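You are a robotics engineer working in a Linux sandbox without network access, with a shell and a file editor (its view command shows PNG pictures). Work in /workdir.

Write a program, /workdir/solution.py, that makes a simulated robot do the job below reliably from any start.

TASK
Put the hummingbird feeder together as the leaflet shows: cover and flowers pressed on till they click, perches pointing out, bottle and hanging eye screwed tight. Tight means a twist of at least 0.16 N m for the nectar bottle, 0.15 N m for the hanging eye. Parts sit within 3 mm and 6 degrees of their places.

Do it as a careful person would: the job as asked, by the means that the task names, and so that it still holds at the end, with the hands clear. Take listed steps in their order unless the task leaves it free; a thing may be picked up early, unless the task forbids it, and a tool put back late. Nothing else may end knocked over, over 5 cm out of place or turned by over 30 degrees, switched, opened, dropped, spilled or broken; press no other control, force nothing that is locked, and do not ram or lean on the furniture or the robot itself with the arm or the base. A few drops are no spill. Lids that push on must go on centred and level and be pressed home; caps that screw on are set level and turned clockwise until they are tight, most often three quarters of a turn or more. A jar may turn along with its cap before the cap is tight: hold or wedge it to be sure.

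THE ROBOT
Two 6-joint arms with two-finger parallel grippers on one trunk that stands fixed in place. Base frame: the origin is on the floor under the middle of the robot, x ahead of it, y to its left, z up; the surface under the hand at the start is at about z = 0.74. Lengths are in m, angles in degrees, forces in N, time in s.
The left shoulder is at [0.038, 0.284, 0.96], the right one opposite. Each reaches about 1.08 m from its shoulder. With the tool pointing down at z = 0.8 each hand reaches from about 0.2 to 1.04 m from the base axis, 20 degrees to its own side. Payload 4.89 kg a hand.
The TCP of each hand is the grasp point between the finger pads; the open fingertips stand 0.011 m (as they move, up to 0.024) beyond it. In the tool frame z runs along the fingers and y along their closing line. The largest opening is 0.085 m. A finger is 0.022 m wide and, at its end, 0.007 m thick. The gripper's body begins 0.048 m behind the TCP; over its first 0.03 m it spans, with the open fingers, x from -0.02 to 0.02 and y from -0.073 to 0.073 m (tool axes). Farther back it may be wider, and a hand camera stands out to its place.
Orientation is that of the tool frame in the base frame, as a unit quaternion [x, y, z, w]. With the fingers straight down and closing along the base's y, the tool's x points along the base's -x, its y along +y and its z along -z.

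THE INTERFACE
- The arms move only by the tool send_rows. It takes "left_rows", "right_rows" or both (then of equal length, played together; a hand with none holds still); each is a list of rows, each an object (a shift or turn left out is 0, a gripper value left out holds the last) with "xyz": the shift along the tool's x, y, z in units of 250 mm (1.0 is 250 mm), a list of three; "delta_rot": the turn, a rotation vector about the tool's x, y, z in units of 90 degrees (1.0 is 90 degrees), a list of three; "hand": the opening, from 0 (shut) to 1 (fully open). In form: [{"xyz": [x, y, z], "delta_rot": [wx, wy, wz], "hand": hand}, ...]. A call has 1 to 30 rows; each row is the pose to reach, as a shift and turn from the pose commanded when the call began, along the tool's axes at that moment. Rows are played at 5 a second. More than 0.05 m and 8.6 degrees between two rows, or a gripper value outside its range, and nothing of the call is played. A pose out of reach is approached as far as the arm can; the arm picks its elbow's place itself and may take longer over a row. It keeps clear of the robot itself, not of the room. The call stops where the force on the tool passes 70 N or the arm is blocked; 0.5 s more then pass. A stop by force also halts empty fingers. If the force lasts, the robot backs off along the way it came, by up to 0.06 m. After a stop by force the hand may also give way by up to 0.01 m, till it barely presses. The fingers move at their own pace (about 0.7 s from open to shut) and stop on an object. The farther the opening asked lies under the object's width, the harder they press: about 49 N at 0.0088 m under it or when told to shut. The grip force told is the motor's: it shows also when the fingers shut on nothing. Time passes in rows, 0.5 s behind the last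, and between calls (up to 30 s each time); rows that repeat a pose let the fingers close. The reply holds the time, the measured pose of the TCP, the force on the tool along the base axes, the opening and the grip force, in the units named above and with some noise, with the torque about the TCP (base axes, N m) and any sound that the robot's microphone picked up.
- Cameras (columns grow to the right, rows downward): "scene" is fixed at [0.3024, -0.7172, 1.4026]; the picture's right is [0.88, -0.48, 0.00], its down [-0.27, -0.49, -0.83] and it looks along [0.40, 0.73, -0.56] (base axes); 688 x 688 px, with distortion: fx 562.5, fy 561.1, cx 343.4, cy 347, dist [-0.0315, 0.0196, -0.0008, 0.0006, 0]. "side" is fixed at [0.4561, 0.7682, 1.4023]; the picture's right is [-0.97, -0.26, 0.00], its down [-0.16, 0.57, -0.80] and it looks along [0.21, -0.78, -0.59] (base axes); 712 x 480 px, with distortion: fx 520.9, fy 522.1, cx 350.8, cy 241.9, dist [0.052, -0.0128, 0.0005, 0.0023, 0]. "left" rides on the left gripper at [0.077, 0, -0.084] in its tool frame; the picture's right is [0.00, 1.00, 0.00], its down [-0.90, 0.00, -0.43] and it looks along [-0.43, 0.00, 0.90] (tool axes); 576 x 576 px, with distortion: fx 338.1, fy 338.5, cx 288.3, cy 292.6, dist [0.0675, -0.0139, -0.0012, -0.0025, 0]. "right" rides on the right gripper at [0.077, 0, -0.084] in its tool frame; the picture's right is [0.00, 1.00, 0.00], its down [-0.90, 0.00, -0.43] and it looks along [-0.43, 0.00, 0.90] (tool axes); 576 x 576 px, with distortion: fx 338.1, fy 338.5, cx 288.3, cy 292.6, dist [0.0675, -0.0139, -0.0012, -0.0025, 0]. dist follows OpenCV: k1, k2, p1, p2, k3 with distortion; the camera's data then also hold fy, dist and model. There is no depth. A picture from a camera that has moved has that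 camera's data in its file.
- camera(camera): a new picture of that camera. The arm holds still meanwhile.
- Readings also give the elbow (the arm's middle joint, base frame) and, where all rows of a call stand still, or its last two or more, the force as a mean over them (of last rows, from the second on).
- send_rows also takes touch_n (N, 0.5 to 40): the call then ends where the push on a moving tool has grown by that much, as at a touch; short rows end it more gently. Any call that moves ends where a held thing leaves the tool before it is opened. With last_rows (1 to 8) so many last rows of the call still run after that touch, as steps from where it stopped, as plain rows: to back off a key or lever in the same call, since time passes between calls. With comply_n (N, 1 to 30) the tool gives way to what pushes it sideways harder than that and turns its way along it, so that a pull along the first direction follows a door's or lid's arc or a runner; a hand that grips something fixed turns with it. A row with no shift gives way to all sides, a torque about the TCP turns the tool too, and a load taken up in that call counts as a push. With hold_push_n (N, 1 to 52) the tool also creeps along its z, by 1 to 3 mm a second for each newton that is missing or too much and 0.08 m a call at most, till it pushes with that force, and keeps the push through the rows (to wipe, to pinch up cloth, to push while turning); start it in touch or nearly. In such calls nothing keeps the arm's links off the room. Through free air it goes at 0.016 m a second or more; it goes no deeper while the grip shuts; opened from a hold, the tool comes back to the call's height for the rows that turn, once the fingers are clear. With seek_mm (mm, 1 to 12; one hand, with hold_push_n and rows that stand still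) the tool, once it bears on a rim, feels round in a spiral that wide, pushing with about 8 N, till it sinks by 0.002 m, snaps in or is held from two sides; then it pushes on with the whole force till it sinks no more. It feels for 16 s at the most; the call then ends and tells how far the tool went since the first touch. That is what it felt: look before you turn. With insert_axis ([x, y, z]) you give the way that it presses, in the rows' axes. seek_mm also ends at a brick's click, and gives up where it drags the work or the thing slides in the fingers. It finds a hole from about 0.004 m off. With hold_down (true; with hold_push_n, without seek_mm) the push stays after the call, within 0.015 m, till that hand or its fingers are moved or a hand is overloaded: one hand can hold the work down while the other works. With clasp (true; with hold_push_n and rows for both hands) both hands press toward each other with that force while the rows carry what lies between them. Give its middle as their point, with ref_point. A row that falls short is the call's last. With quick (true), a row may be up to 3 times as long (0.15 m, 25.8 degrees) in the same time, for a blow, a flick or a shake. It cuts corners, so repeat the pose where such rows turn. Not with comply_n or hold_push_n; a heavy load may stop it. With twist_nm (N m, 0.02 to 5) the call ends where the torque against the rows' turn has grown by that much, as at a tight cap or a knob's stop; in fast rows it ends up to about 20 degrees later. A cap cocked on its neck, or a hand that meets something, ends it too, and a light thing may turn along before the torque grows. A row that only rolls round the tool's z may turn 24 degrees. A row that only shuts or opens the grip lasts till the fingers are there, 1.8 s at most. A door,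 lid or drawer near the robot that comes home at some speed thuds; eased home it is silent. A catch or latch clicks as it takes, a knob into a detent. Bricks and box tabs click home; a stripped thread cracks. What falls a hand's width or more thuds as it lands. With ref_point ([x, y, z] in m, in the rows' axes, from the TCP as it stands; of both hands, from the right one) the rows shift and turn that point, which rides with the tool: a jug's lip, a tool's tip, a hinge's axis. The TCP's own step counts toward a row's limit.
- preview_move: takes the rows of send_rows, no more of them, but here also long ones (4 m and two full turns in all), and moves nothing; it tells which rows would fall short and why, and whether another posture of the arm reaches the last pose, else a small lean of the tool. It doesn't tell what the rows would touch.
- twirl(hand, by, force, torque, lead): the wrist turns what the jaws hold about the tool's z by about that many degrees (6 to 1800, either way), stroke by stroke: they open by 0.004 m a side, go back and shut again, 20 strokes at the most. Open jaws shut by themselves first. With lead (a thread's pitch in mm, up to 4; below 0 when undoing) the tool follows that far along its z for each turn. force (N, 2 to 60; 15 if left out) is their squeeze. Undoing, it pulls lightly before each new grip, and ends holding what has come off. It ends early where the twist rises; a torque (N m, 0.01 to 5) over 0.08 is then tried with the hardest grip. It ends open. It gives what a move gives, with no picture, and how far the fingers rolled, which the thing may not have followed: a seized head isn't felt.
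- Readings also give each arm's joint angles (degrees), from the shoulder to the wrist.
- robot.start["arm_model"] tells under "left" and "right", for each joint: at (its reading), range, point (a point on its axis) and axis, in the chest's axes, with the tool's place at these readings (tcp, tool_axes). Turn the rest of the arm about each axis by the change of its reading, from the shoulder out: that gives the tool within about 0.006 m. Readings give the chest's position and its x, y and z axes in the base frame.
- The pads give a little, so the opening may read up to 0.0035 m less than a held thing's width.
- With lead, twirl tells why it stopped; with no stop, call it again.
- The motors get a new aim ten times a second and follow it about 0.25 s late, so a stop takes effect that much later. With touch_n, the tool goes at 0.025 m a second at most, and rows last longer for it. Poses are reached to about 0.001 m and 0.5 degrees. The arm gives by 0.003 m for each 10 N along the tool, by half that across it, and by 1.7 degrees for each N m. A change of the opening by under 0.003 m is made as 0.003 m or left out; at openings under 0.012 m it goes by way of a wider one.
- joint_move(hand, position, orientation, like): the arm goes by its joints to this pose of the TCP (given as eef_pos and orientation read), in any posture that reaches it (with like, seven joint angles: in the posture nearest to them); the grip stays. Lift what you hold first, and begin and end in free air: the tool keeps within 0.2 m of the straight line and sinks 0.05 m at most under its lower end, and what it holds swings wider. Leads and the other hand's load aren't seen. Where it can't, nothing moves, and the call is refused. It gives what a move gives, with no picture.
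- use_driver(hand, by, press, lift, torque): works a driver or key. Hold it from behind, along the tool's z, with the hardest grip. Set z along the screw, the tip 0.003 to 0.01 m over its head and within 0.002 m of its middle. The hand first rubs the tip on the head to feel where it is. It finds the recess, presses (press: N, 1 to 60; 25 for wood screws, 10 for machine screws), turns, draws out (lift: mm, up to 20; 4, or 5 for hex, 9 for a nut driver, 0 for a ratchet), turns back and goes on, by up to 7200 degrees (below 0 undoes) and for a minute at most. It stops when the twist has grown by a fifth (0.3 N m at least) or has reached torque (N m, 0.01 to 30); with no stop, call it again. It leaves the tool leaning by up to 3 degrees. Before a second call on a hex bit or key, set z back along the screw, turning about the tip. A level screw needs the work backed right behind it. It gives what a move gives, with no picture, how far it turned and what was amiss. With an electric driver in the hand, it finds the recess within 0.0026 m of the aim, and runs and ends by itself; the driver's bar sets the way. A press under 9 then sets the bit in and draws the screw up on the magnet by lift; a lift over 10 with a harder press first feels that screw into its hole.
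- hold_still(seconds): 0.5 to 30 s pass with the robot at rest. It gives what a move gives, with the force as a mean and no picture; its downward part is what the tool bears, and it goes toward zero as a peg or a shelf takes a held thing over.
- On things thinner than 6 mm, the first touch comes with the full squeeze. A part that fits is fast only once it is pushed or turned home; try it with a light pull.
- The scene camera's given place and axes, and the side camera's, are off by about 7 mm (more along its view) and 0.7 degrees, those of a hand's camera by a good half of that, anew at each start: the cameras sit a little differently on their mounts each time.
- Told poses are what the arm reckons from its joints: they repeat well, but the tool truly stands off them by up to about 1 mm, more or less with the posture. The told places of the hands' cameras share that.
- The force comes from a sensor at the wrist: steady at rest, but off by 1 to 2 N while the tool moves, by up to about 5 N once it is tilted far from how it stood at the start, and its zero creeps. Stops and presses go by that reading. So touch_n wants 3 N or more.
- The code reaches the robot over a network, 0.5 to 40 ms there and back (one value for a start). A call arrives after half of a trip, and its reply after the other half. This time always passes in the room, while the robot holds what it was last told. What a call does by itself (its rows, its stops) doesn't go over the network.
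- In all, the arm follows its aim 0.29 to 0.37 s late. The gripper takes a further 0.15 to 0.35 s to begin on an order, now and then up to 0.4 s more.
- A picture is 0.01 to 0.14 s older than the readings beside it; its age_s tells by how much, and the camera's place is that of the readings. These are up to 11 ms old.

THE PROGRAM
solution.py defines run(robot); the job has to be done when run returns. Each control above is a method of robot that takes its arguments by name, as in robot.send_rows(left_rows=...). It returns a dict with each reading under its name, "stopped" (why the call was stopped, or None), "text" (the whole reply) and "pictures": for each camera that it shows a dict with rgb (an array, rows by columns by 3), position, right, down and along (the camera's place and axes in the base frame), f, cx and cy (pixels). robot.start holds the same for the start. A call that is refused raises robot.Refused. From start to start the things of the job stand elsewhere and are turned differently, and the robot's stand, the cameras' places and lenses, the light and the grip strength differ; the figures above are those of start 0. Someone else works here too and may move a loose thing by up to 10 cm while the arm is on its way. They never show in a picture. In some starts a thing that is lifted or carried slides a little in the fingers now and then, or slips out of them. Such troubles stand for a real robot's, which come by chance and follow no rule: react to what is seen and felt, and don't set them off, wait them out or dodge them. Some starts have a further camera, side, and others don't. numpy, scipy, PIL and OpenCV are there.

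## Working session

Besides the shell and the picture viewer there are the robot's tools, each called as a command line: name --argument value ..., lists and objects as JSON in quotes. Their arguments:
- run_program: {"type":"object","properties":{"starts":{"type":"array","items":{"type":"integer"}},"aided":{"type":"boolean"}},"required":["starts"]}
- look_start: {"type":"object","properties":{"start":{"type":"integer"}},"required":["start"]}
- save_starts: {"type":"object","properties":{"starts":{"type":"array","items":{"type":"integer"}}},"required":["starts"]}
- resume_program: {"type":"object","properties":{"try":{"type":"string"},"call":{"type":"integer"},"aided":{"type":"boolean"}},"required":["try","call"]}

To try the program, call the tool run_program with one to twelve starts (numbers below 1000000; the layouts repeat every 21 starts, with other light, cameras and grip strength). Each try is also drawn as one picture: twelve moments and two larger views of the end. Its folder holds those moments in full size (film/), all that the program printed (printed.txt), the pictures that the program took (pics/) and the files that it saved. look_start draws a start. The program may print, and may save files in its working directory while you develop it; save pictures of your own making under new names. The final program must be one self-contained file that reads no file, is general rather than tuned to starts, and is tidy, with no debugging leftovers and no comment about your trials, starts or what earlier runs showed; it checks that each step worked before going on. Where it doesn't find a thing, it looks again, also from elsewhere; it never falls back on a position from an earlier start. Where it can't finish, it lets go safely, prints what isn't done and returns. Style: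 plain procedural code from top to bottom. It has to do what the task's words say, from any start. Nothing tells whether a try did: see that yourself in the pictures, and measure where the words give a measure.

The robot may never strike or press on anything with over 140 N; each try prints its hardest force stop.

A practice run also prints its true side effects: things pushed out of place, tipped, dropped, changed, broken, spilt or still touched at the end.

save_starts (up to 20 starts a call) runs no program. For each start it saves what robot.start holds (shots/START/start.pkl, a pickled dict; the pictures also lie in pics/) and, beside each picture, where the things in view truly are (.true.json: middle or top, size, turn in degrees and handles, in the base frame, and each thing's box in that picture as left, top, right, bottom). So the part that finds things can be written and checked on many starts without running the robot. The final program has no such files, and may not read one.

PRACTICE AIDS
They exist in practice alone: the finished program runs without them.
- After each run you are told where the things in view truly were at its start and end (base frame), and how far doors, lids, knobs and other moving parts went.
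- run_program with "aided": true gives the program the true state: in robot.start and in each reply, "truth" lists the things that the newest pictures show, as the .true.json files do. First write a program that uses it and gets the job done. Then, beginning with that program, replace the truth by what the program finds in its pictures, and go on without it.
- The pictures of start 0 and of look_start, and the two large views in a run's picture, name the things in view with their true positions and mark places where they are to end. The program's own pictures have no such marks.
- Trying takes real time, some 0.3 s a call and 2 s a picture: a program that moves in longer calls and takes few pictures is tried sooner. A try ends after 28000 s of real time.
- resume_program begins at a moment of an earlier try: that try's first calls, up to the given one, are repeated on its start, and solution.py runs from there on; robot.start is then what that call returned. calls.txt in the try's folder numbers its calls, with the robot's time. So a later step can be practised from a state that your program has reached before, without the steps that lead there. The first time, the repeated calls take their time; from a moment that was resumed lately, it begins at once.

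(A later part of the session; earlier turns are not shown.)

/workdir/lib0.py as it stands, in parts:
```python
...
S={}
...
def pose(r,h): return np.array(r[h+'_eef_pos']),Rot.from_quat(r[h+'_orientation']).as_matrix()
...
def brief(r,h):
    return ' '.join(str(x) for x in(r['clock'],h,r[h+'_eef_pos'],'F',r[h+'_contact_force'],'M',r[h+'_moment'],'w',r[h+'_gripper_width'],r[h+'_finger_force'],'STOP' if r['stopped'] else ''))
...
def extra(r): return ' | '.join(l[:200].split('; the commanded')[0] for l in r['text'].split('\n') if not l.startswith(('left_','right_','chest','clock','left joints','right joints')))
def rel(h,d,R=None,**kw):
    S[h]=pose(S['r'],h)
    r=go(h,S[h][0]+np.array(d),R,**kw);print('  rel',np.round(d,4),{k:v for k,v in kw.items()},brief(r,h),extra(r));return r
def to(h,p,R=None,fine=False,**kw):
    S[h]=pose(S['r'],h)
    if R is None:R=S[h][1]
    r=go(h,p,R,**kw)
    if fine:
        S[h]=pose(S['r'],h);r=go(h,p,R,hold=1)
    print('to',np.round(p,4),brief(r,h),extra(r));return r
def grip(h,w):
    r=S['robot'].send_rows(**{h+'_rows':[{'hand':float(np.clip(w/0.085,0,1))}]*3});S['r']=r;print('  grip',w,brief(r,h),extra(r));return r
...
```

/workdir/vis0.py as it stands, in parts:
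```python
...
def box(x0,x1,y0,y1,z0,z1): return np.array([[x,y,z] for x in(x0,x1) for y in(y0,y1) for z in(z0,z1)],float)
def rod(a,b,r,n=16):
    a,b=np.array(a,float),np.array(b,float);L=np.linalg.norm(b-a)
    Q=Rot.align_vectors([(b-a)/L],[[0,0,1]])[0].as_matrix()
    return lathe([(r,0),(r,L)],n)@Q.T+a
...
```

View /workdir/v/a.png

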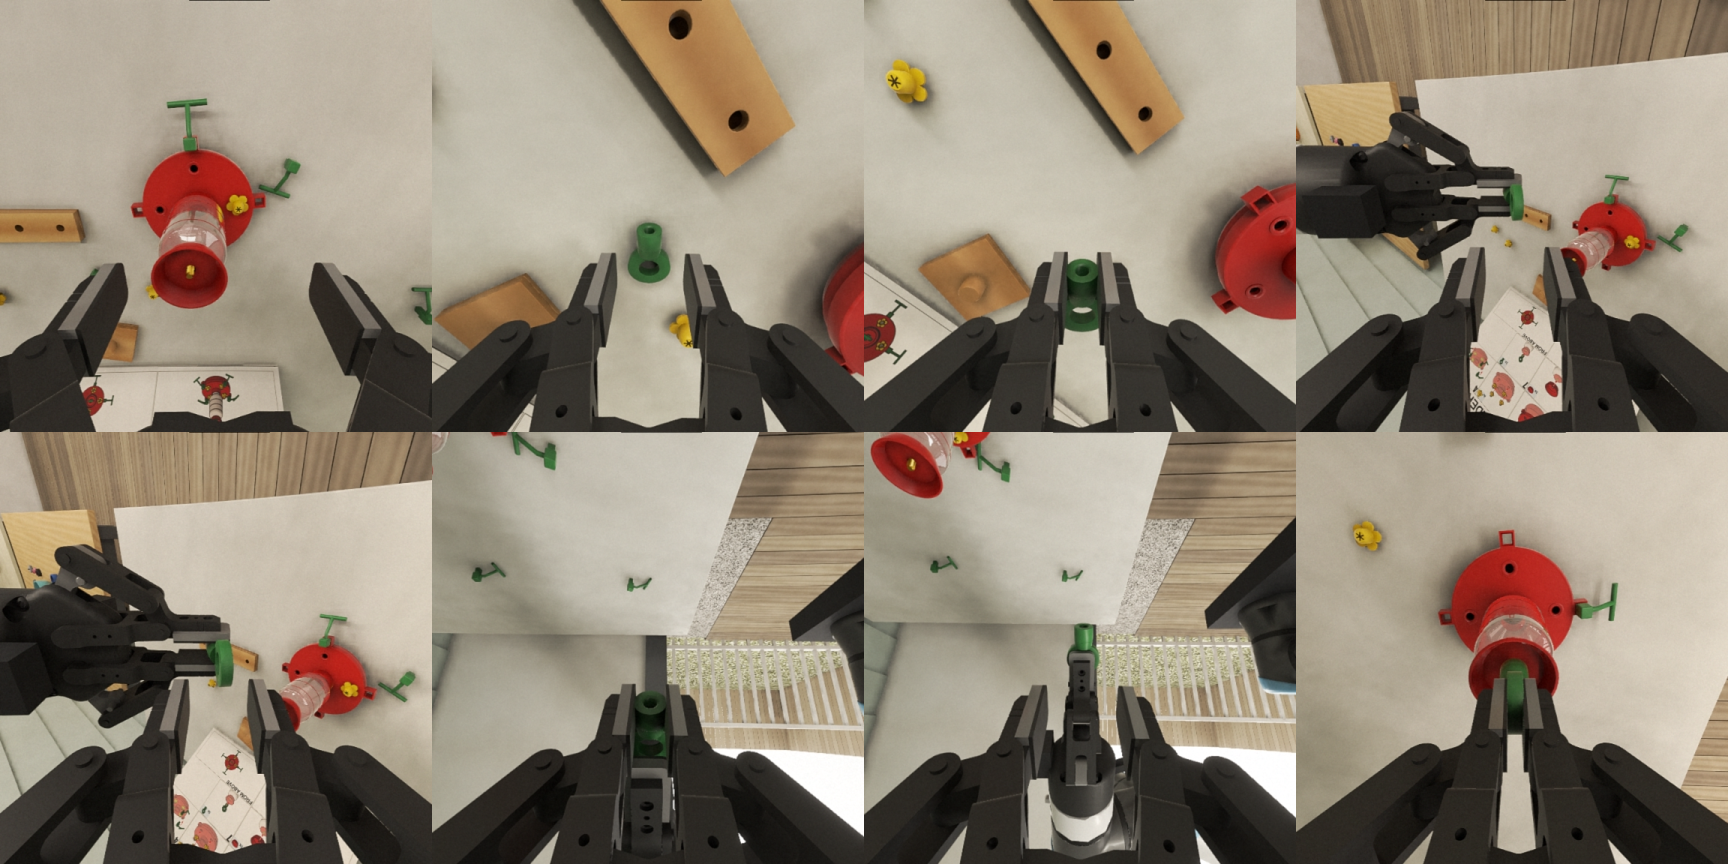

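resume_program --try "017_start0" --call 353 --aided true

```text
start 0: the program ran to its end; ended at 477 s after 18 calls; force stops 0; side effects: hf eye is still touched; picture: runs/018_start0/film.png
truly, at the start (base frame, m): nectar basin middle [0.715, -0.027, 0.754], turned 3.0 degrees; perch middle [0.617, -0.163, 0.754], turned -125.0 degrees; perch middle [0.692, 0.08, 0.754], turned -19.0 degrees; perch middle [0.587, 0.345, 0.754], turned 158.0 degrees; perch middle [0.886, 0.312, 0.754], turned 180.0 degrees; ant moat middle [0.903, 0.077, 0.748], turned 119.0 degrees; feeder cover middle [0.737, 0.212, 0.754], turned -87.0 degrees; feeding flower middle [0.861, -0.089, 0.751], turned 107.0 degrees; feeding flower middle [0.869, -0.311, 0.751], turned 94.0 degrees; feeding flower middle [0.843, -0.37, 0.751], turned 21.0 degrees; feeding flower middle [0.649, -0.23, 0.751], turned 84.0 degrees; nectar bottle middle [0.897, -0.245, 0.768], turned -68.0 degrees; hanging eye middle [0.843, -0.156, 0.747], turned 140.0 degrees; flower holder middle [0.755, -0.265, 0.747], turned -90.0 degrees
truly, at the end (base frame, m): nectar basin middle [0.721, -0.017, 0.754], turned -79.0 degrees; perch middle [0.632, -0.015, 0.772], turned 179.0 degrees; perch middle [0.692, 0.08, 0.754], turned -19.0 degrees; perch middle [0.587, 0.345, 0.754], turned 158.0 degrees; perch middle [0.886, 0.312, 0.754], turned 180.0 degrees; ant moat middle [0.721, -0.017, 0.892], turned 117.0 degrees; feeder cover middle [0.721, -0.017, 0.773], turned 179.0 degrees; feeding flower middle [0.861, -0.089, 0.751], turned 107.0 degrees; feeding flower middle [0.869, -0.311, 0.751], turned 94.0 degrees; feeding flower middle [0.843, -0.37, 0.751], turned 21.0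 degrees; feeding flower middle [0.722, 0.028, 0.775], turned -10.0 degrees; nectar bottle middle [0.721, -0.017, 0.834], turned -94.0 degrees; hanging eye middle [0.721, -0.017, 0.913], turned 0.0 degrees; flower holder middle [0.755, -0.265, 0.747], turned -90.0 degrees; bottle holder middle [0.968, -0.17, 0.753], turned -103.0 degrees; leaflet middle [1.129, -0.101, 0.873], turned -91.0 degrees
  rel [ 0.    0.   -0.02] {'step': 0.001, 'touch_n': 3.5} 459.0 left [0.7197, -0.0169, 0.9418] F [0.0, 0.4, 0.7] M [-0.12, 0.01, 0.0] w 0.0068 48.7 STOP stopped in row 8 (left hand): the force on the tool changed by as much as was asked
   T [('ttle', [0.719, -0.02, 0.834], -89.0), (' eye', [0.719, -0.018, 0.918], -90.0)]
  rel [ 0.    0.   -0.02] {'step': 0.001, 'touch_n': 3.5} 464.7 left [0.7193, -0.0181, 0.9379] F [-0.5, -0.7, 0.6] M [0.03, -0.05, 0.0] w 0.0068 48.8 STOP stopped in row 12 (left hand): the force on the tool changed by as much as was asked
   T [('ttle', [0.719, -0.02, 0.834], -88.0), (' eye', [0.719, -0.019, 0.914], -90.0)]
  push 8 {} 466.3 left [0.7193, -0.0187, 0.9377] F [-1.7, -2.0, 7.8] M [0.24, 0.03, 0.02] w 0.0068 48.5  
  roll 90 0.9374 [-0.4, -2.2, 10.1] 0.01 23.7    T [('ttle', [0.718, -0.019, 0.834], -91.0), (' eye', [0.718, -0.018, 0.914], 180.0)]
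  roll 90 0.9372 [-2.0, -1.6, 8.6] 0.01 -66.2    T [('ttle', [0.719, -0.017, 0.834], -92.0), (' eye', [0.719, -0.017, 0.913], 90.0)]
  roll 90 0.9369 [-0.8, 1.8, 8.7] 0.01 -156.5    T [('ttle', [0.721, -0.017, 0.834], -94.0), (' eye', [0.721, -0.017, 0.913], 0.0)]
```

```bash
cd /workdir; tail -3 runs/018_start0/calls.txt; cat > e17.py <<'EOF'
def tp(*names,cam='left'):
    r=S['robot'].camera(camera=cam)
    pr('   T',[(t['name'][-4:],t['centre'],t['yaw']) for t in r['truth'] if any(n in t['name'] for n in names)])
import builtins
pr=builtins.print
def loud(b): builtins.print=pr if b else (lambda *a,**k:None)
def roll(h,deg,step=8,**kw):
    n=int(np.ceil(abs(deg)/step))
    r=S['robot'].send_rows(**{h+'_rows':[{'delta_rot':[0,0,deg*k/n/90]} for k in range(1,n+1)]+[{'delta_rot':[0,0,deg/90]}]*2},**kw);S['r']=r;print('  roll',r['clock'],r[h+'_eef_pos'],r[h+'_contact_force'][2],r[h+'_moment'][2],r[h+'_joint angles'][6],extra(r),end='');return r
def run(robot):
    S['robot']=robot;S['r']=robot.hold_still(seconds=0.5);S['log']=[]
    for h in('left','right'): S[h]=pose(S['r'],h)
    h='left';F=10
    for k in range(14):
        loud(0);grip(h,0.042);rel(h,[0,0,0.0004*F]);roll(h,-180,step=22)
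        if k==0: to(h,[0.7208,-0.017,0.937],fine=True)
        grip(h,0);loud(1);F=20
        r=roll(h,180,step=12,hold_push_n=F,twist_nm=0.15)
        if k%4==0 or r['stopped']:tp('eye','r bottle')
        else: print()
        if r['stopped']:break
    r=robot.hold_still(seconds=1);print(brief(r,h))
    for k in range(4):
        r=roll(h,6,step=2,hold_push_n=30);tp('eye','r bottle')
EOF
cat lib0.py e17.py > solution.py
```

```text
369 473.2 s camera
370 476.7 s send_rows
371 476.7 s camera
```

resume_program --try "018_start0" --call 370 --aided true

```text
start 0: the program ran to its end; ended at 520 s after 29 calls; force stops 1, the hardest at 82 N; side effects: hf eye is still touched; picture: runs/019_start0/film.png
truly, at the start (base frame, m): nectar basin middle [0.715, -0.027, 0.754], turned 3.0 degrees; perch middle [0.617, -0.163, 0.754], turned -125.0 degrees; perch middle [0.692, 0.08, 0.754], turned -19.0 degrees; perch middle [0.587, 0.345, 0.754], turned 158.0 degrees; perch middle [0.886, 0.312, 0.754], turned 180.0 degrees; ant moat middle [0.903, 0.077, 0.748], turned 119.0 degrees; feeder cover middle [0.737, 0.212, 0.754], turned -87.0 degrees; feeding flower middle [0.861, -0.089, 0.751], turned 107.0 degrees; feeding flower middle [0.869, -0.311, 0.751], turned 94.0 degrees; feeding flower middle [0.843, -0.37, 0.751], turned 21.0 degrees; feeding flower middle [0.649, -0.23, 0.751], turned 84.0 degrees; nectar bottle middle [0.897, -0.245, 0.768], turned -68.0 degrees; hanging eye middle [0.843, -0.156, 0.747], turned 140.0 degrees; flower holder middle [0.755, -0.265, 0.747], turned -90.0 degrees
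truly, at the end (base frame, m): nectar basin middle [0.722, -0.017, 0.754], turned -80.0 degrees; perch middle [0.633, -0.014, 0.772], turned 178.0 degrees; perch middle [0.692, 0.08, 0.754], turned -19.0 degrees; perch middle [0.587, 0.345, 0.754], turned 158.0 degrees; perch middle [0.886, 0.312, 0.754], turned 180.0 degrees; ant moat middle [0.722, -0.018, 0.892], turned 117.0 degrees; feeder cover middle [0.722, -0.017, 0.773], turned 178.0 degrees; feeding flower middle [0.861, -0.089, 0.751], turned 107.0 degrees; feeding flower middle [0.869, -0.311, 0.751], turned 94.0 degrees; feeding flower middle [0.843, -0.37, 0.751], turned 21.0 degrees; feeding flower middle [0.723, 0.028, 0.775], turned -11.0 degrees; nectar bottle middle [0.722, -0.017, 0.834], turned -95.0 degrees; hanging eye middle [0.722, -0.018, 0.912], turned -67.0 degrees; flower holder middle [0.755, -0.265, 0.747], turned -90.0 degrees; bottle holder middle [0.968, -0.17, 0.753], turned -103.0 degrees; leaflet middle [1.129, -0.101, 0.873], turned -91.0 degrees
  roll 491.3 [0.7218, -0.0171, 0.9365] 19.4 0.01 -156.1    T [('ttle', [0.721, -0.017, 0.834], -95.0), (' eye', [0.721, -0.017, 0.913], -180.0)]
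  roll 503.1 [0.7218, -0.0172, 0.9341] 19.7 0.01 -156.4 
  roll 512.2 [0.7212, -0.0176, 0.9335] 0.4 0.0 -19.7 stops so far: 1, the hardest at 82 N | stopped in row 6 (left hand): the force on the tool passed its limit at 82 N (the readings are from after the stop)   T [('ttle', [0.721, -0.017, 0.834], -95.0), (' eye', [0.721, -0.018, 0.912], -43.0)]
513.8 left [0.7212, -0.0176, 0.9336] F [-1.0, 0.7, 0.0] M [-0.04, -0.14, -0.01] w 0.0068 48.3 
  roll 515.4 [0.7216, -0.0175, 0.9334] 30.4 0.02 -25.5 stops so far: 1, the hardest at 82 N   T [('ttle', [0.722, -0.017, 0.834], -95.0), (' eye', [0.722, -0.017, 0.912], -49.0)]
  roll 517.1 [0.7216, -0.0175, 0.9333] 29.1 0.02 -31.6 stops so far: 1, the hardest at 82 N   T [('ttle', [0.722, -0.017, 0.834], -95.0), (' eye', [0.722, -0.017, 0.912], -55.0)]
  roll 518.7 [0.7216, -0.0175, 0.9333] 30.9 0.02 -37.4 stops so far: 1, the hardest at 82 N   T [('ttle', [0.722, -0.017, 0.834], -95.0), (' eye', [0.722, -0.017, 0.912], -61.0)]
  roll 520.4 [0.7216, -0.0175, 0.9333] 30.7 0.01 -43.6 stops so far: 1, the hardest at 82 N   T [('ttle', [0.722, -0.017, 0.834], -95.0), (' eye', [0.722, -0.018, 0.912], -67.0)]
```

```bash
cd /workdir; tail -3 runs/019_start0/calls.txt; cat > e18.py <<'EOF'
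def tp(*names,cam='left'):
    r=S['robot'].camera(camera=cam)
    pr('   T',[(t['name'][-4:],t['centre'],t['yaw']) for t in r['truth'] if any(n in t['name'] for n in names)])
import builtins
pr=builtins.print
def loud(b): builtins.print=pr if b else (lambda *a,**k:None)
def roll(h,deg,step=8,dz=0,say=True,**kw):
    n=int(np.ceil(abs(deg)/step)) or 3
    r=S['robot'].send_rows(**{h+'_rows':[{'xyz':[0,0,dz*k/n/0.25],'delta_rot':[0,0,deg*k/n/90]} for k in range(1,n+1)]+[{'xyz':[0,0,dz/0.25],'delta_rot':[0,0,deg/90]}]*2},**kw);S['r']=r
    if say:pr('  r',deg,dz,r[h+'_eef_pos'][2],r[h+'_contact_force'][2],r[h+'_moment'][2],r[h+'_joint angles'][6],r['stopped'] or '')
    return r
def run(robot):
    S['robot']=robot;S['r']=robot.hold_still(seconds=0.5);S['log']=[]
    for h in('left','right'): S[h]=pose(S['r'],h)
    h='left';loud(0)
    roll(h,0,dz=-0.01);r=roll(h,0,dz=-0.002);roll(h,112)
    for k in range(14):
        grip(h,0.042);roll(h,-180,step=22,say=False);grip(h,0)
        roll(h,0,dz=0.005,say=k<2)
        try: r=roll(h,180,step=12,dz=0.0005,twist_nm=0.15,say=True)
        except robot.Refused as e:
            pr(e);r=roll(h,180,step=8,dz=0.0005,twist_nm=0.15)
        if r['stopped']:break
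        roll(h,0,dz=-0.005,say=k<1)
    pr(r['text'][-500:]);tp('eye','r bottle')
    r=robot.hold_still(seconds=1);pr(brief(r,h))
    roll(h,0,dz=0.004)
    for k in range(3):
        r=roll(h,5,step=2);tp('eye','r bottle')
EOF
cat lib0.py e18.py > solution.py
```

```text
397 518.8 s camera
398 520.4 s send_rows
399 520.4 s camera
```

resume_program --try "019_start0" --call 398 --aided true

```text
start 0: the program ran to its end; ended at 589 s after 36 calls; force stops 1, the hardest at 82 N; side effects: hf eye is still touched; picture: runs/020_start0/film.png
truly, at the start (base frame, m): nectar basin middle [0.715, -0.027, 0.754], turned 3.0 degrees; perch middle [0.617, -0.163, 0.754], turned -125.0 degrees; perch middle [0.692, 0.08, 0.754], turned -19.0 degrees; perch middle [0.587, 0.345, 0.754], turned 158.0 degrees; perch middle [0.886, 0.312, 0.754], turned 180.0 degrees; ant moat middle [0.903, 0.077, 0.748], turned 119.0 degrees; feeder cover middle [0.737, 0.212, 0.754], turned -87.0 degrees; feeding flower middle [0.861, -0.089, 0.751], turned 107.0 degrees; feeding flower middle [0.869, -0.311, 0.751], turned 94.0 degrees; feeding flower middle [0.843, -0.37, 0.751], turned 21.0 degrees; feeding flower middle [0.649, -0.23, 0.751], turned 84.0 degrees; nectar bottle middle [0.897, -0.245, 0.768], turned -68.0 degrees; hanging eye middle [0.843, -0.156, 0.747], turned 140.0 degrees; flower holder middle [0.755, -0.265, 0.747], turned -90.0 degrees
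truly, at the end (base frame, m): nectar basin middle [0.723, -0.019, 0.754], turned -96.0 degrees; perch middle [0.639, 0.01, 0.771], turned 162.0 degrees; perch middle [0.692, 0.08, 0.754], turned -19.0 degrees; perch middle [0.587, 0.345, 0.754], turned 158.0 degrees; perch middle [0.886, 0.312, 0.754], turned 180.0 degrees; ant moat middle [0.723, -0.019, 0.892], turned 100.0 degrees; feeder cover middle [0.723, -0.019, 0.773], turned 162.0 degrees; feeding flower middle [0.861, -0.089, 0.751], turned 107.0 degrees; feeding flower middle [0.869, -0.311, 0.751], turned 94.0 degrees; feeding flower middle [0.843, -0.37, 0.751], turned 21.0 degrees; feeding flower middle [0.737, 0.024, 0.775], turned -27.0 degrees; nectar bottle middle [0.723, -0.019, 0.834], turned -112.0 degrees; hanging eye middle [0.723, -0.019, 0.91], turned -117.0 degrees; flower holder middle [0.755, -0.265, 0.747], turned -90.0 degrees; bottle holder middle [0.968, -0.17, 0.753], turned -103.0 degrees; leaflet middle [1.129, -0.101, 0.873], turned -91.0 degrees
  r 0 -0.01 0.9334 12.5 0.01 -43.6 
  r 0 -0.002 0.9335 8.7 0.0 -43.6 
  r 112 0 0.9332 8.3 0.02 -155.3 
  r 0 0.005 0.9288 8.7 -0.01 24.5 
  r 180 0.0005 0.9282 8.6 -0.02 -155.6 
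  r 0 -0.005 0.9283 0.0 0.0 -155.6 
  r 0 0.005 0.9282 8.9 -0.02 24.4 
  r 180 0.0005 0.9278 8.9 -0.01 -155.5 
  r 180 0.0005 0.9274 9.2 0.01 -155.6 
  r 180 0.0005 0.9272 0.1 -0.05 -89.3 stopped in row 11 (left hand): the torque grew by the amount asked; the commanded pose is now the measured one
oment: [-0.03, -0.06, -0.01]
right_gripper_width: 0.0357
right_finger_force: 0.1
right_joint angles: [-1.5, 10.3, 0.0, 103.0, 113.2, 90.1, -1.4]
right_elbow: [0.1358, -0.4151, 1.378]
left joints allow a turn about the tool's z of: [80.0, -260.0]
chest position: [0.0, 0.0002, 0.96]
chest axes: [[1.0, 0.0, 0.0001], [0.0, 1.0, 0.0], [-0.0001, 0.0, 1.0]]
stops so far: 1, the hardest at 82 N
stopped in row 11 (left hand): the torque grew by the amount asked; the commanded pose is now the measured one
   T [('ttle', [0.723, -0.018, 0.834], -98.0), (' eye', [0.723, -0.018, 0.91], -103.0)]
582.4 left [0.7225, -0.0179, 0.9272] F [0.5, -0.1, -0.5] M [0.01, -0.01, -0.03] w 0.0143 48.6 
  r 0 0.004 0.9272 7.2 -0.03 -89.3 
  r 5 0 0.9273 7.0 0.12 -94.1 
   T [('ttle', [0.723, -0.018, 0.834], -103.0), (' eye', [0.723, -0.018, 0.91], -108.0)]
  r 5 0 0.9273 6.9 0.11 -99.1 
   T [('ttle', [0.723, -0.018, 0.834], -107.0), (' eye', [0.723, -0.018, 0.91], -112.0)]
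  r 5 0 0.9274 6.5 0.08 -104.1 
   T [('ttle', [0.723, -0.019, 0.834], -112.0), (' eye', [0.723, -0.019, 0.91], -117.0)]
```

```bash
cd /workdir; cat > c1.py <<'EOF'
import pickle,cv2,numpy as np,sys
def masks(rgb):
    rgb=rgb.astype(np.float32)
    px=rgb[::4,::4].reshape(-1,3);mx=px.max(1);sat=(mx-px.min(1))/(mx+1)
    g=px[(sat<0.28)&(mx>90)]
    w=np.median(g/g.mean(1,keepdims=True),axis=0);lv=np.median(g.mean(1))
    rgb=rgb/w
    sm=cv2.GaussianBlur(rgb,(0,0),0.7);r,g,b=sm[...,0],sm[...,1],sm[...,2]
    u=(r-g)/(r+12);v=(g-b)/(r+12)
    M={}
    M['red']=(u>0.36)&(v<0.13)
    M['yellow']=(v>0.42)&(g>0.66*r)&(r>0.95*g)
    M['green']=((g-np.maximum(r,b))/(g+12)>0.17)
    M['wood']=(v>0.15)&(u>0.1)&~M['yellow']
    M['pink']=(u>0.05)&(v<0.3*u)&~M['red']
    M['dark']=(sm.max(2)<75)&(sm.max(2)-sm.min(2)<14)
    return M,w,lv
C=dict(red=(255,0,0),yellow=(255,255,0),green=(0,255,0),wood=(160,90,0),pink=(255,130,255),dark=(0,0,0))
ims=[]
for s in range(21):
    st=pickle.load(open(f'shots/{s}/start.pkl','rb'))
    print(s,[(np.round(masks(st['pictures'][h]['rgb'])[1],2).tolist(),int(masks(st['pictures'][h]['rgb'])[2])) for h in('left','right')])
    if str(s) in sys.argv[1:]:
        rgb=st['pictures']['right']['rgb'];M,w,lv=masks(rgb);o=np.full_like(rgb,200)
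        for k in C:o[M[k]]=C[k]
        ims.append(np.vstack([rgb[100:480],o[100:480]]))
cv2.imwrite('v/a.png',np.vstack([np.hstack(ims[:3]),np.hstack(ims[3:6])])[...,::-1])
EOF
python c1.py 1 3 8 11 15 19
```

```text
0 [([1.0700000524520874, 1.0099999904632568, 0.9200000166893005], 170), ([1.0499999523162842, 1.0199999809265137, 0.9399999976158142], 178)]
1 [([1.0, 1.0199999809265137, 0.9900000095367432], 197), ([1.0, 1.0099999904632568, 0.9800000190734863], 204)]
2 [([0.9900000095367432, 1.0, 1.0], 204), ([0.9800000190734863, 1.0099999904632568, 1.0], 200)]
3 [([1.0299999713897705, 1.0, 0.9700000286102295], 188), ([1.0099999904632568, 1.0, 0.9900000095367432], 180)]
4 [([1.0299999713897705, 1.0, 0.9700000286102295], 201), ([1.0399999618530273, 1.0, 0.9700000286102295], 182)]
5 [([1.0099999904632568, 1.0099999904632568, 0.9800000190734863], 179), ([1.0199999809265137, 1.0099999904632568, 0.9700000286102295], 216)]
6 [([1.0199999809265137, 1.0099999904632568, 0.9700000286102295], 190), ([1.0299999713897705, 1.0099999904632568, 0.949999988079071], 207)]
7 [([1.0099999904632568, 1.0, 0.9900000095367432], 195), ([1.0199999809265137, 1.0, 0.9800000190734863], 204)]
8 [([1.0, 1.0099999904632568, 0.9900000095367432], 207), ([1.0199999809265137, 1.0099999904632568, 0.9700000286102295], 207)]
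9 [([0.9800000190734863, 1.0099999904632568, 1.0099999904632568], 219), ([1.0199999809265137, 1.0099999904632568, 0.9800000190734863], 191)]
10 [([1.0099999904632568, 1.0099999904632568, 0.9900000095367432], 185), ([1.0199999809265137, 1.0, 0.9800000190734863], 198)]
11 [([1.0399999618530273, 0.9900000095367432, 0.9599999785423279], 174), ([1.0, 1.0, 1.0], 208)]
12 [([1.0299999713897705, 1.0199999809265137, 0.949999988079071], 170), ([1.0199999809265137, 1.0099999904632568, 0.9700000286102295], 215)]
13 [([0.9900000095367432, 1.0199999809265137, 1.0], 171), ([0.949999988079071, 1.0199999809265137, 1.0299999713897705], 186)]
14 [([0.9900000095367432, 1.0299999713897705, 0.9900000095367432], 213), ([0.9700000286102295, 1.0299999713897705, 1.0], 213)]
15 [([0.9800000190734863, 1.0, 1.0199999809265137], 204), ([0.9700000286102295, 1.0099999904632568, 1.0299999713897705], 229)]
16 [([1.059999942779541, 1.0, 0.9399999976158142], 196), ([1.0199999809265137, 1.0, 0.9800000190734863], 197)]
17 [([0.9700000286102295, 1.0, 1.0299999713897705], 192), ([0.9900000095367432, 1.0, 1.0], 216)]
18 [([1.0099999904632568, 1.0, 0.9800000190734863], 195), ([1.0299999713897705, 1.0099999904632568, 0.9700000286102295], 206)]
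19 [([1.0399999618530273, 1.0099999904632568, 0.949999988079071], 186), ([1.0499999523162842, 1.0099999904632568, 0.9399999976158142], 191)]
20 [([1.0199999809265137, 1.0, 0.9800000190734863], 220), ([1.0199999809265137, 1.0, 0.9800000190734863], 198)]
```

View /workdir/v/a.png

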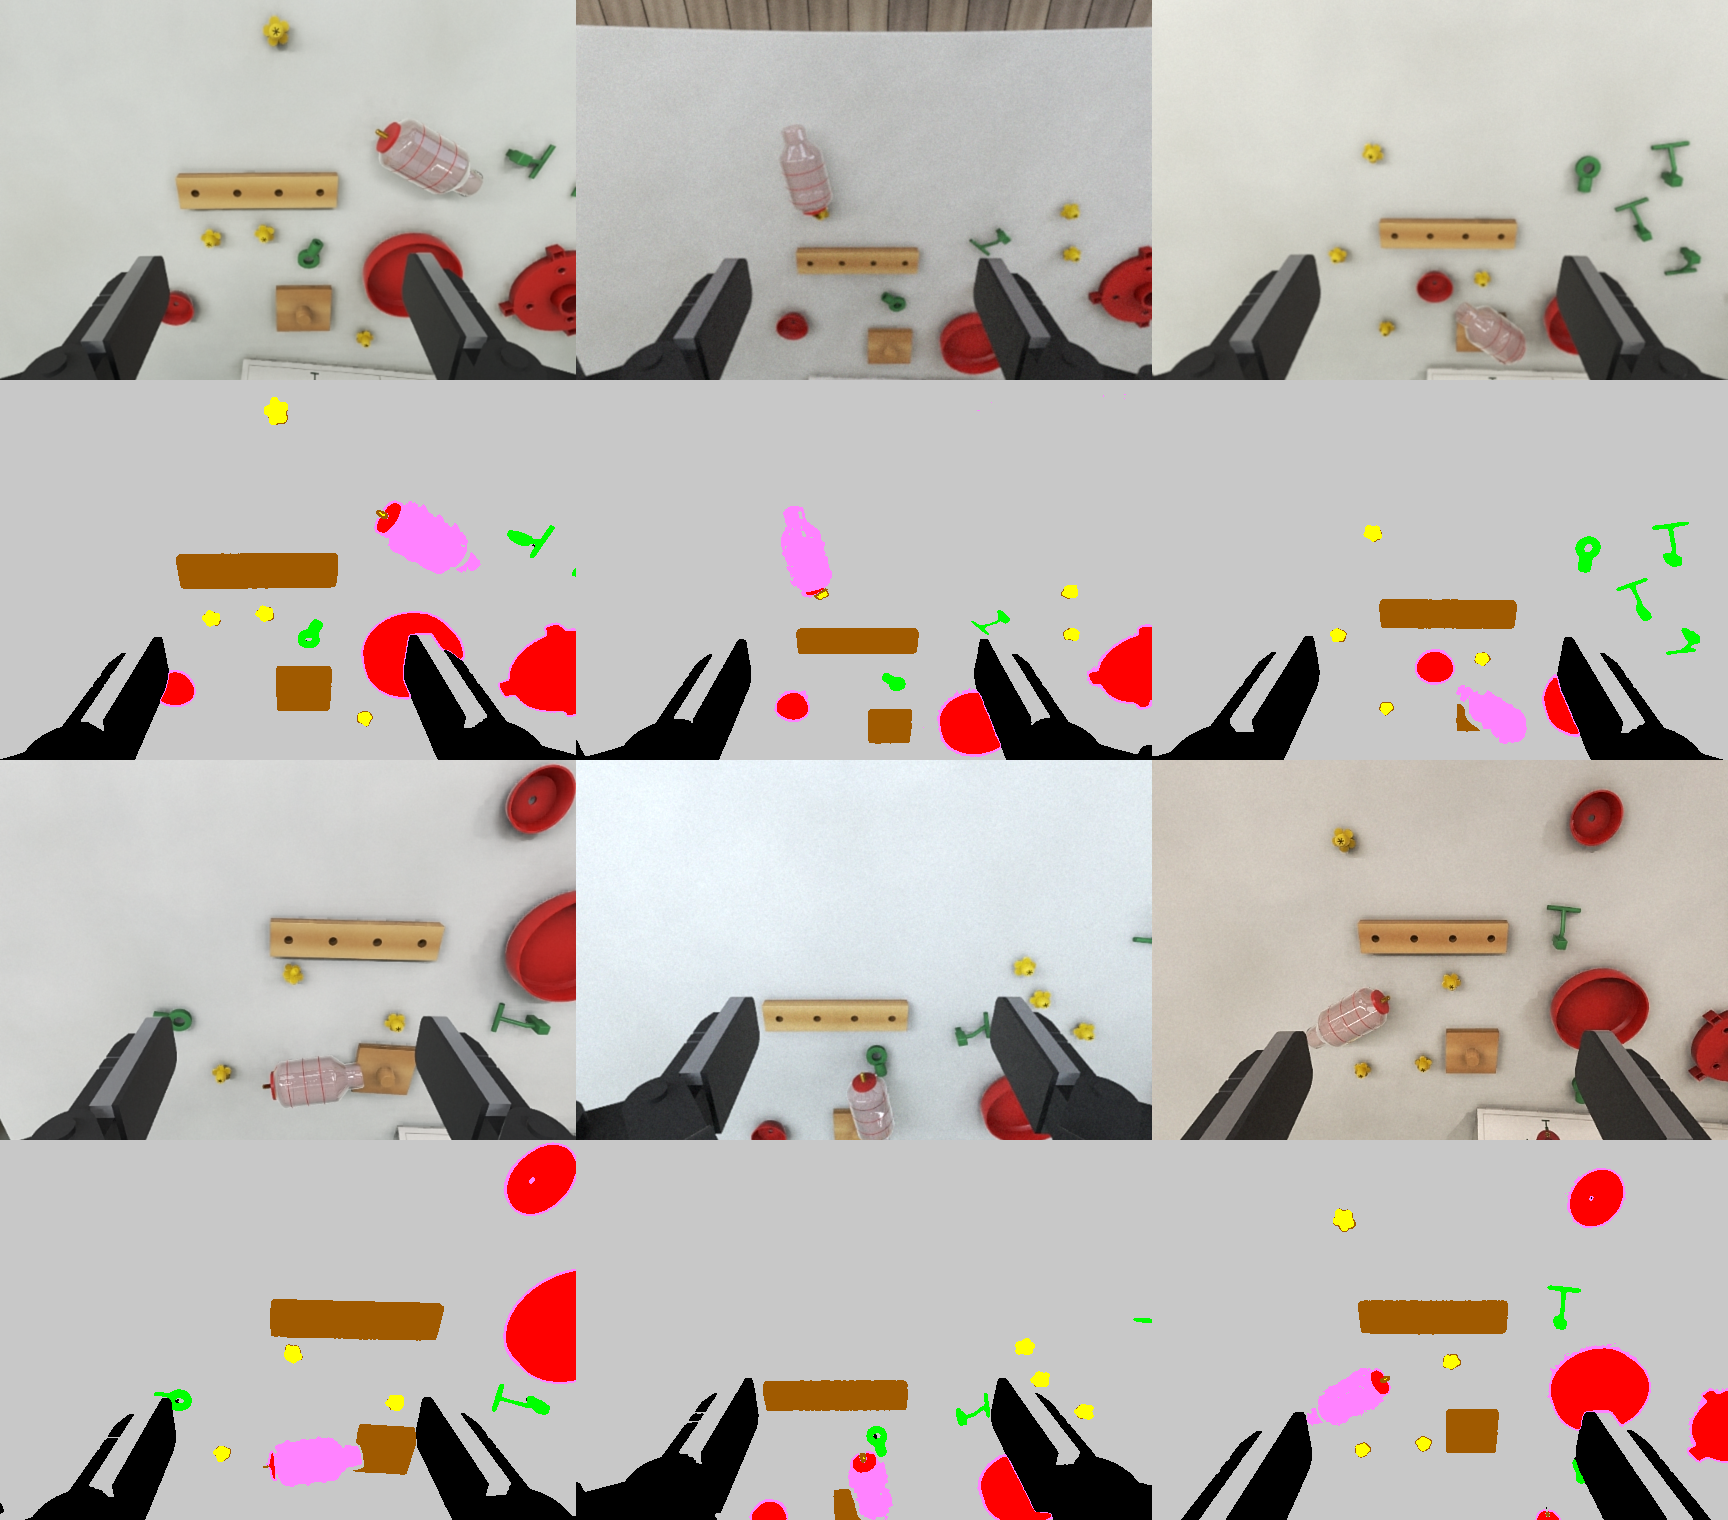

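```bash
cd /workdir; cat > c2.py <<'EOF'
import numpy as np,json,glob,re,ast
from vis0 import lathe,box,rod,rz
from scipy.spatial import ConvexHull
from collections import Counter
np.set_printoptions(precision=2,suppress=True)
def stable(name,P):
    vol=np.array([ConvexHull(p).volume for p in P]);com=(vol[:,None]*np.array([p.mean(0) for p in P])).sum(0)/vol.sum()
    X=np.vstack(P);rng=np.random.default_rng(0);out=Counter()
    H=ConvexHull(X);N=H.equations[:,:3];h=-(N@com+H.equations[:,3])
    for k in range(400):
        d=rng.normal(size=3);d/=np.linalg.norm(d)
        for it in range(400):
            c=d+rng.normal(size=(30,3))*0.02;c/=np.linalg.norm(c,axis=1)[:,None];c=np.vstack([d,c]);d=c[((X-com)@c.T).max(0).argmin()]
        j=(N@d).argmax();out[tuple(np.round(N[j],1)+0)]+=1
    print(name,com,[(np.array(k).tolist(),v) for k,v in out.most_common(9)])
    return H
H=stable('perch',[box(-6,6,-6,6,12,28),box(-4,4,-4,4,0,12),rod([6,0,18.2],[14.3,0,18.2],2.5),rod([14.3,0,18.2],[38,0,3],2.5),rod([38,-20,3],[38,20,3],3)])
A=[np.linalg.norm(np.cross(*(H.points[s[1:]]-H.points[s[0]])))/2 for s in H.simplices]
for i in np.argsort(A)[::-1][:12]: print(H.equations[i,:3],int(A[i]))
EOF
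python c2.py; python - <<'EOF'
import json,glob,numpy as np
f=sorted(glob.glob('/workdir/shots/0/pics/*.true.json'));print(f);print(open(f[0]).read()[:700])
EOF
grep -h -o "heard[^|]*" runs/*/printed.txt | sort | uniq -c
```

```text
perch [11.96 -0.   12.8 ] [([0.6, 0.0, 0.8], 117), ([0.0, 0.0, -1.0], 85), ([-0.3, 0.9, 0.0], 83), ([-0.3, -0.9, 0.0], 61), ([0.0, 0.8, 0.5], 16), ([0.0, -0.8, 0.5], 16), ([-1.0, 0.0, -0.2], 12), ([-1.0, 0.0, 0.0], 10)]
[-0.  0. -1.] 840
[ 0.56 -0.    0.83] 821
[-0.32  0.95 -0.  ] 346
[-0.32 -0.95 -0.  ] 346
[-0.36 -0.91 -0.21] 260
[-0.36  0.91 -0.21] 260
[ 0.56 -0.    0.83] 246
[-0.  0. -1.] 168
[-0.   -0.84  0.54] 156
[0.   0.84 0.54] 156
[-1. -0.  0.] 96
[-1. -0.  0.] 96
['/workdir/shots/0/pics/000_left.true.json', '/workdir/shots/0/pics/000_right.true.json', '/workdir/shots/0/pics/000_scene.true.json', '/workdir/shots/0/pics/000_side.true.json']
{"time_s": 0.0, "things": [{"name": "nectar basin", "centre": [0.715, -0.027, 0.754], "size": [0.12, 0.12, 0.028], "yaw": 3.0, "tilt": 0, "foot_top_z": [0.74, 0.768], "box": [67, 300, 166, 378]}, {"name": "perch", "centre": [0.617, -0.163, 0.754], "size": [0.048, 0.04, 0.029], "yaw": -125.0, "tilt": 0, "foot_top_z": [0.739, 0.768], "box": [-5, 275, 16, 292]}, {"name": "perch", "centre": [0.692, 0.08, 0.754], "size": [0.048, 0.04, 0.029], "yaw": -19.0, "tilt": 0, "foot_top_z": [0.739, 0.768], "box": [180, 307, 209, 339]}, {"name": "perch", "centre": [0.587, 0.345, 0.754], "size": [0.048, 0.04, 0.029], "yaw": 158.0, "tilt": 0, "foot_top_z": [0.739, 0.768], "box": [383, 229, 418, 275]}, {"name"
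      2 heard: snap
```

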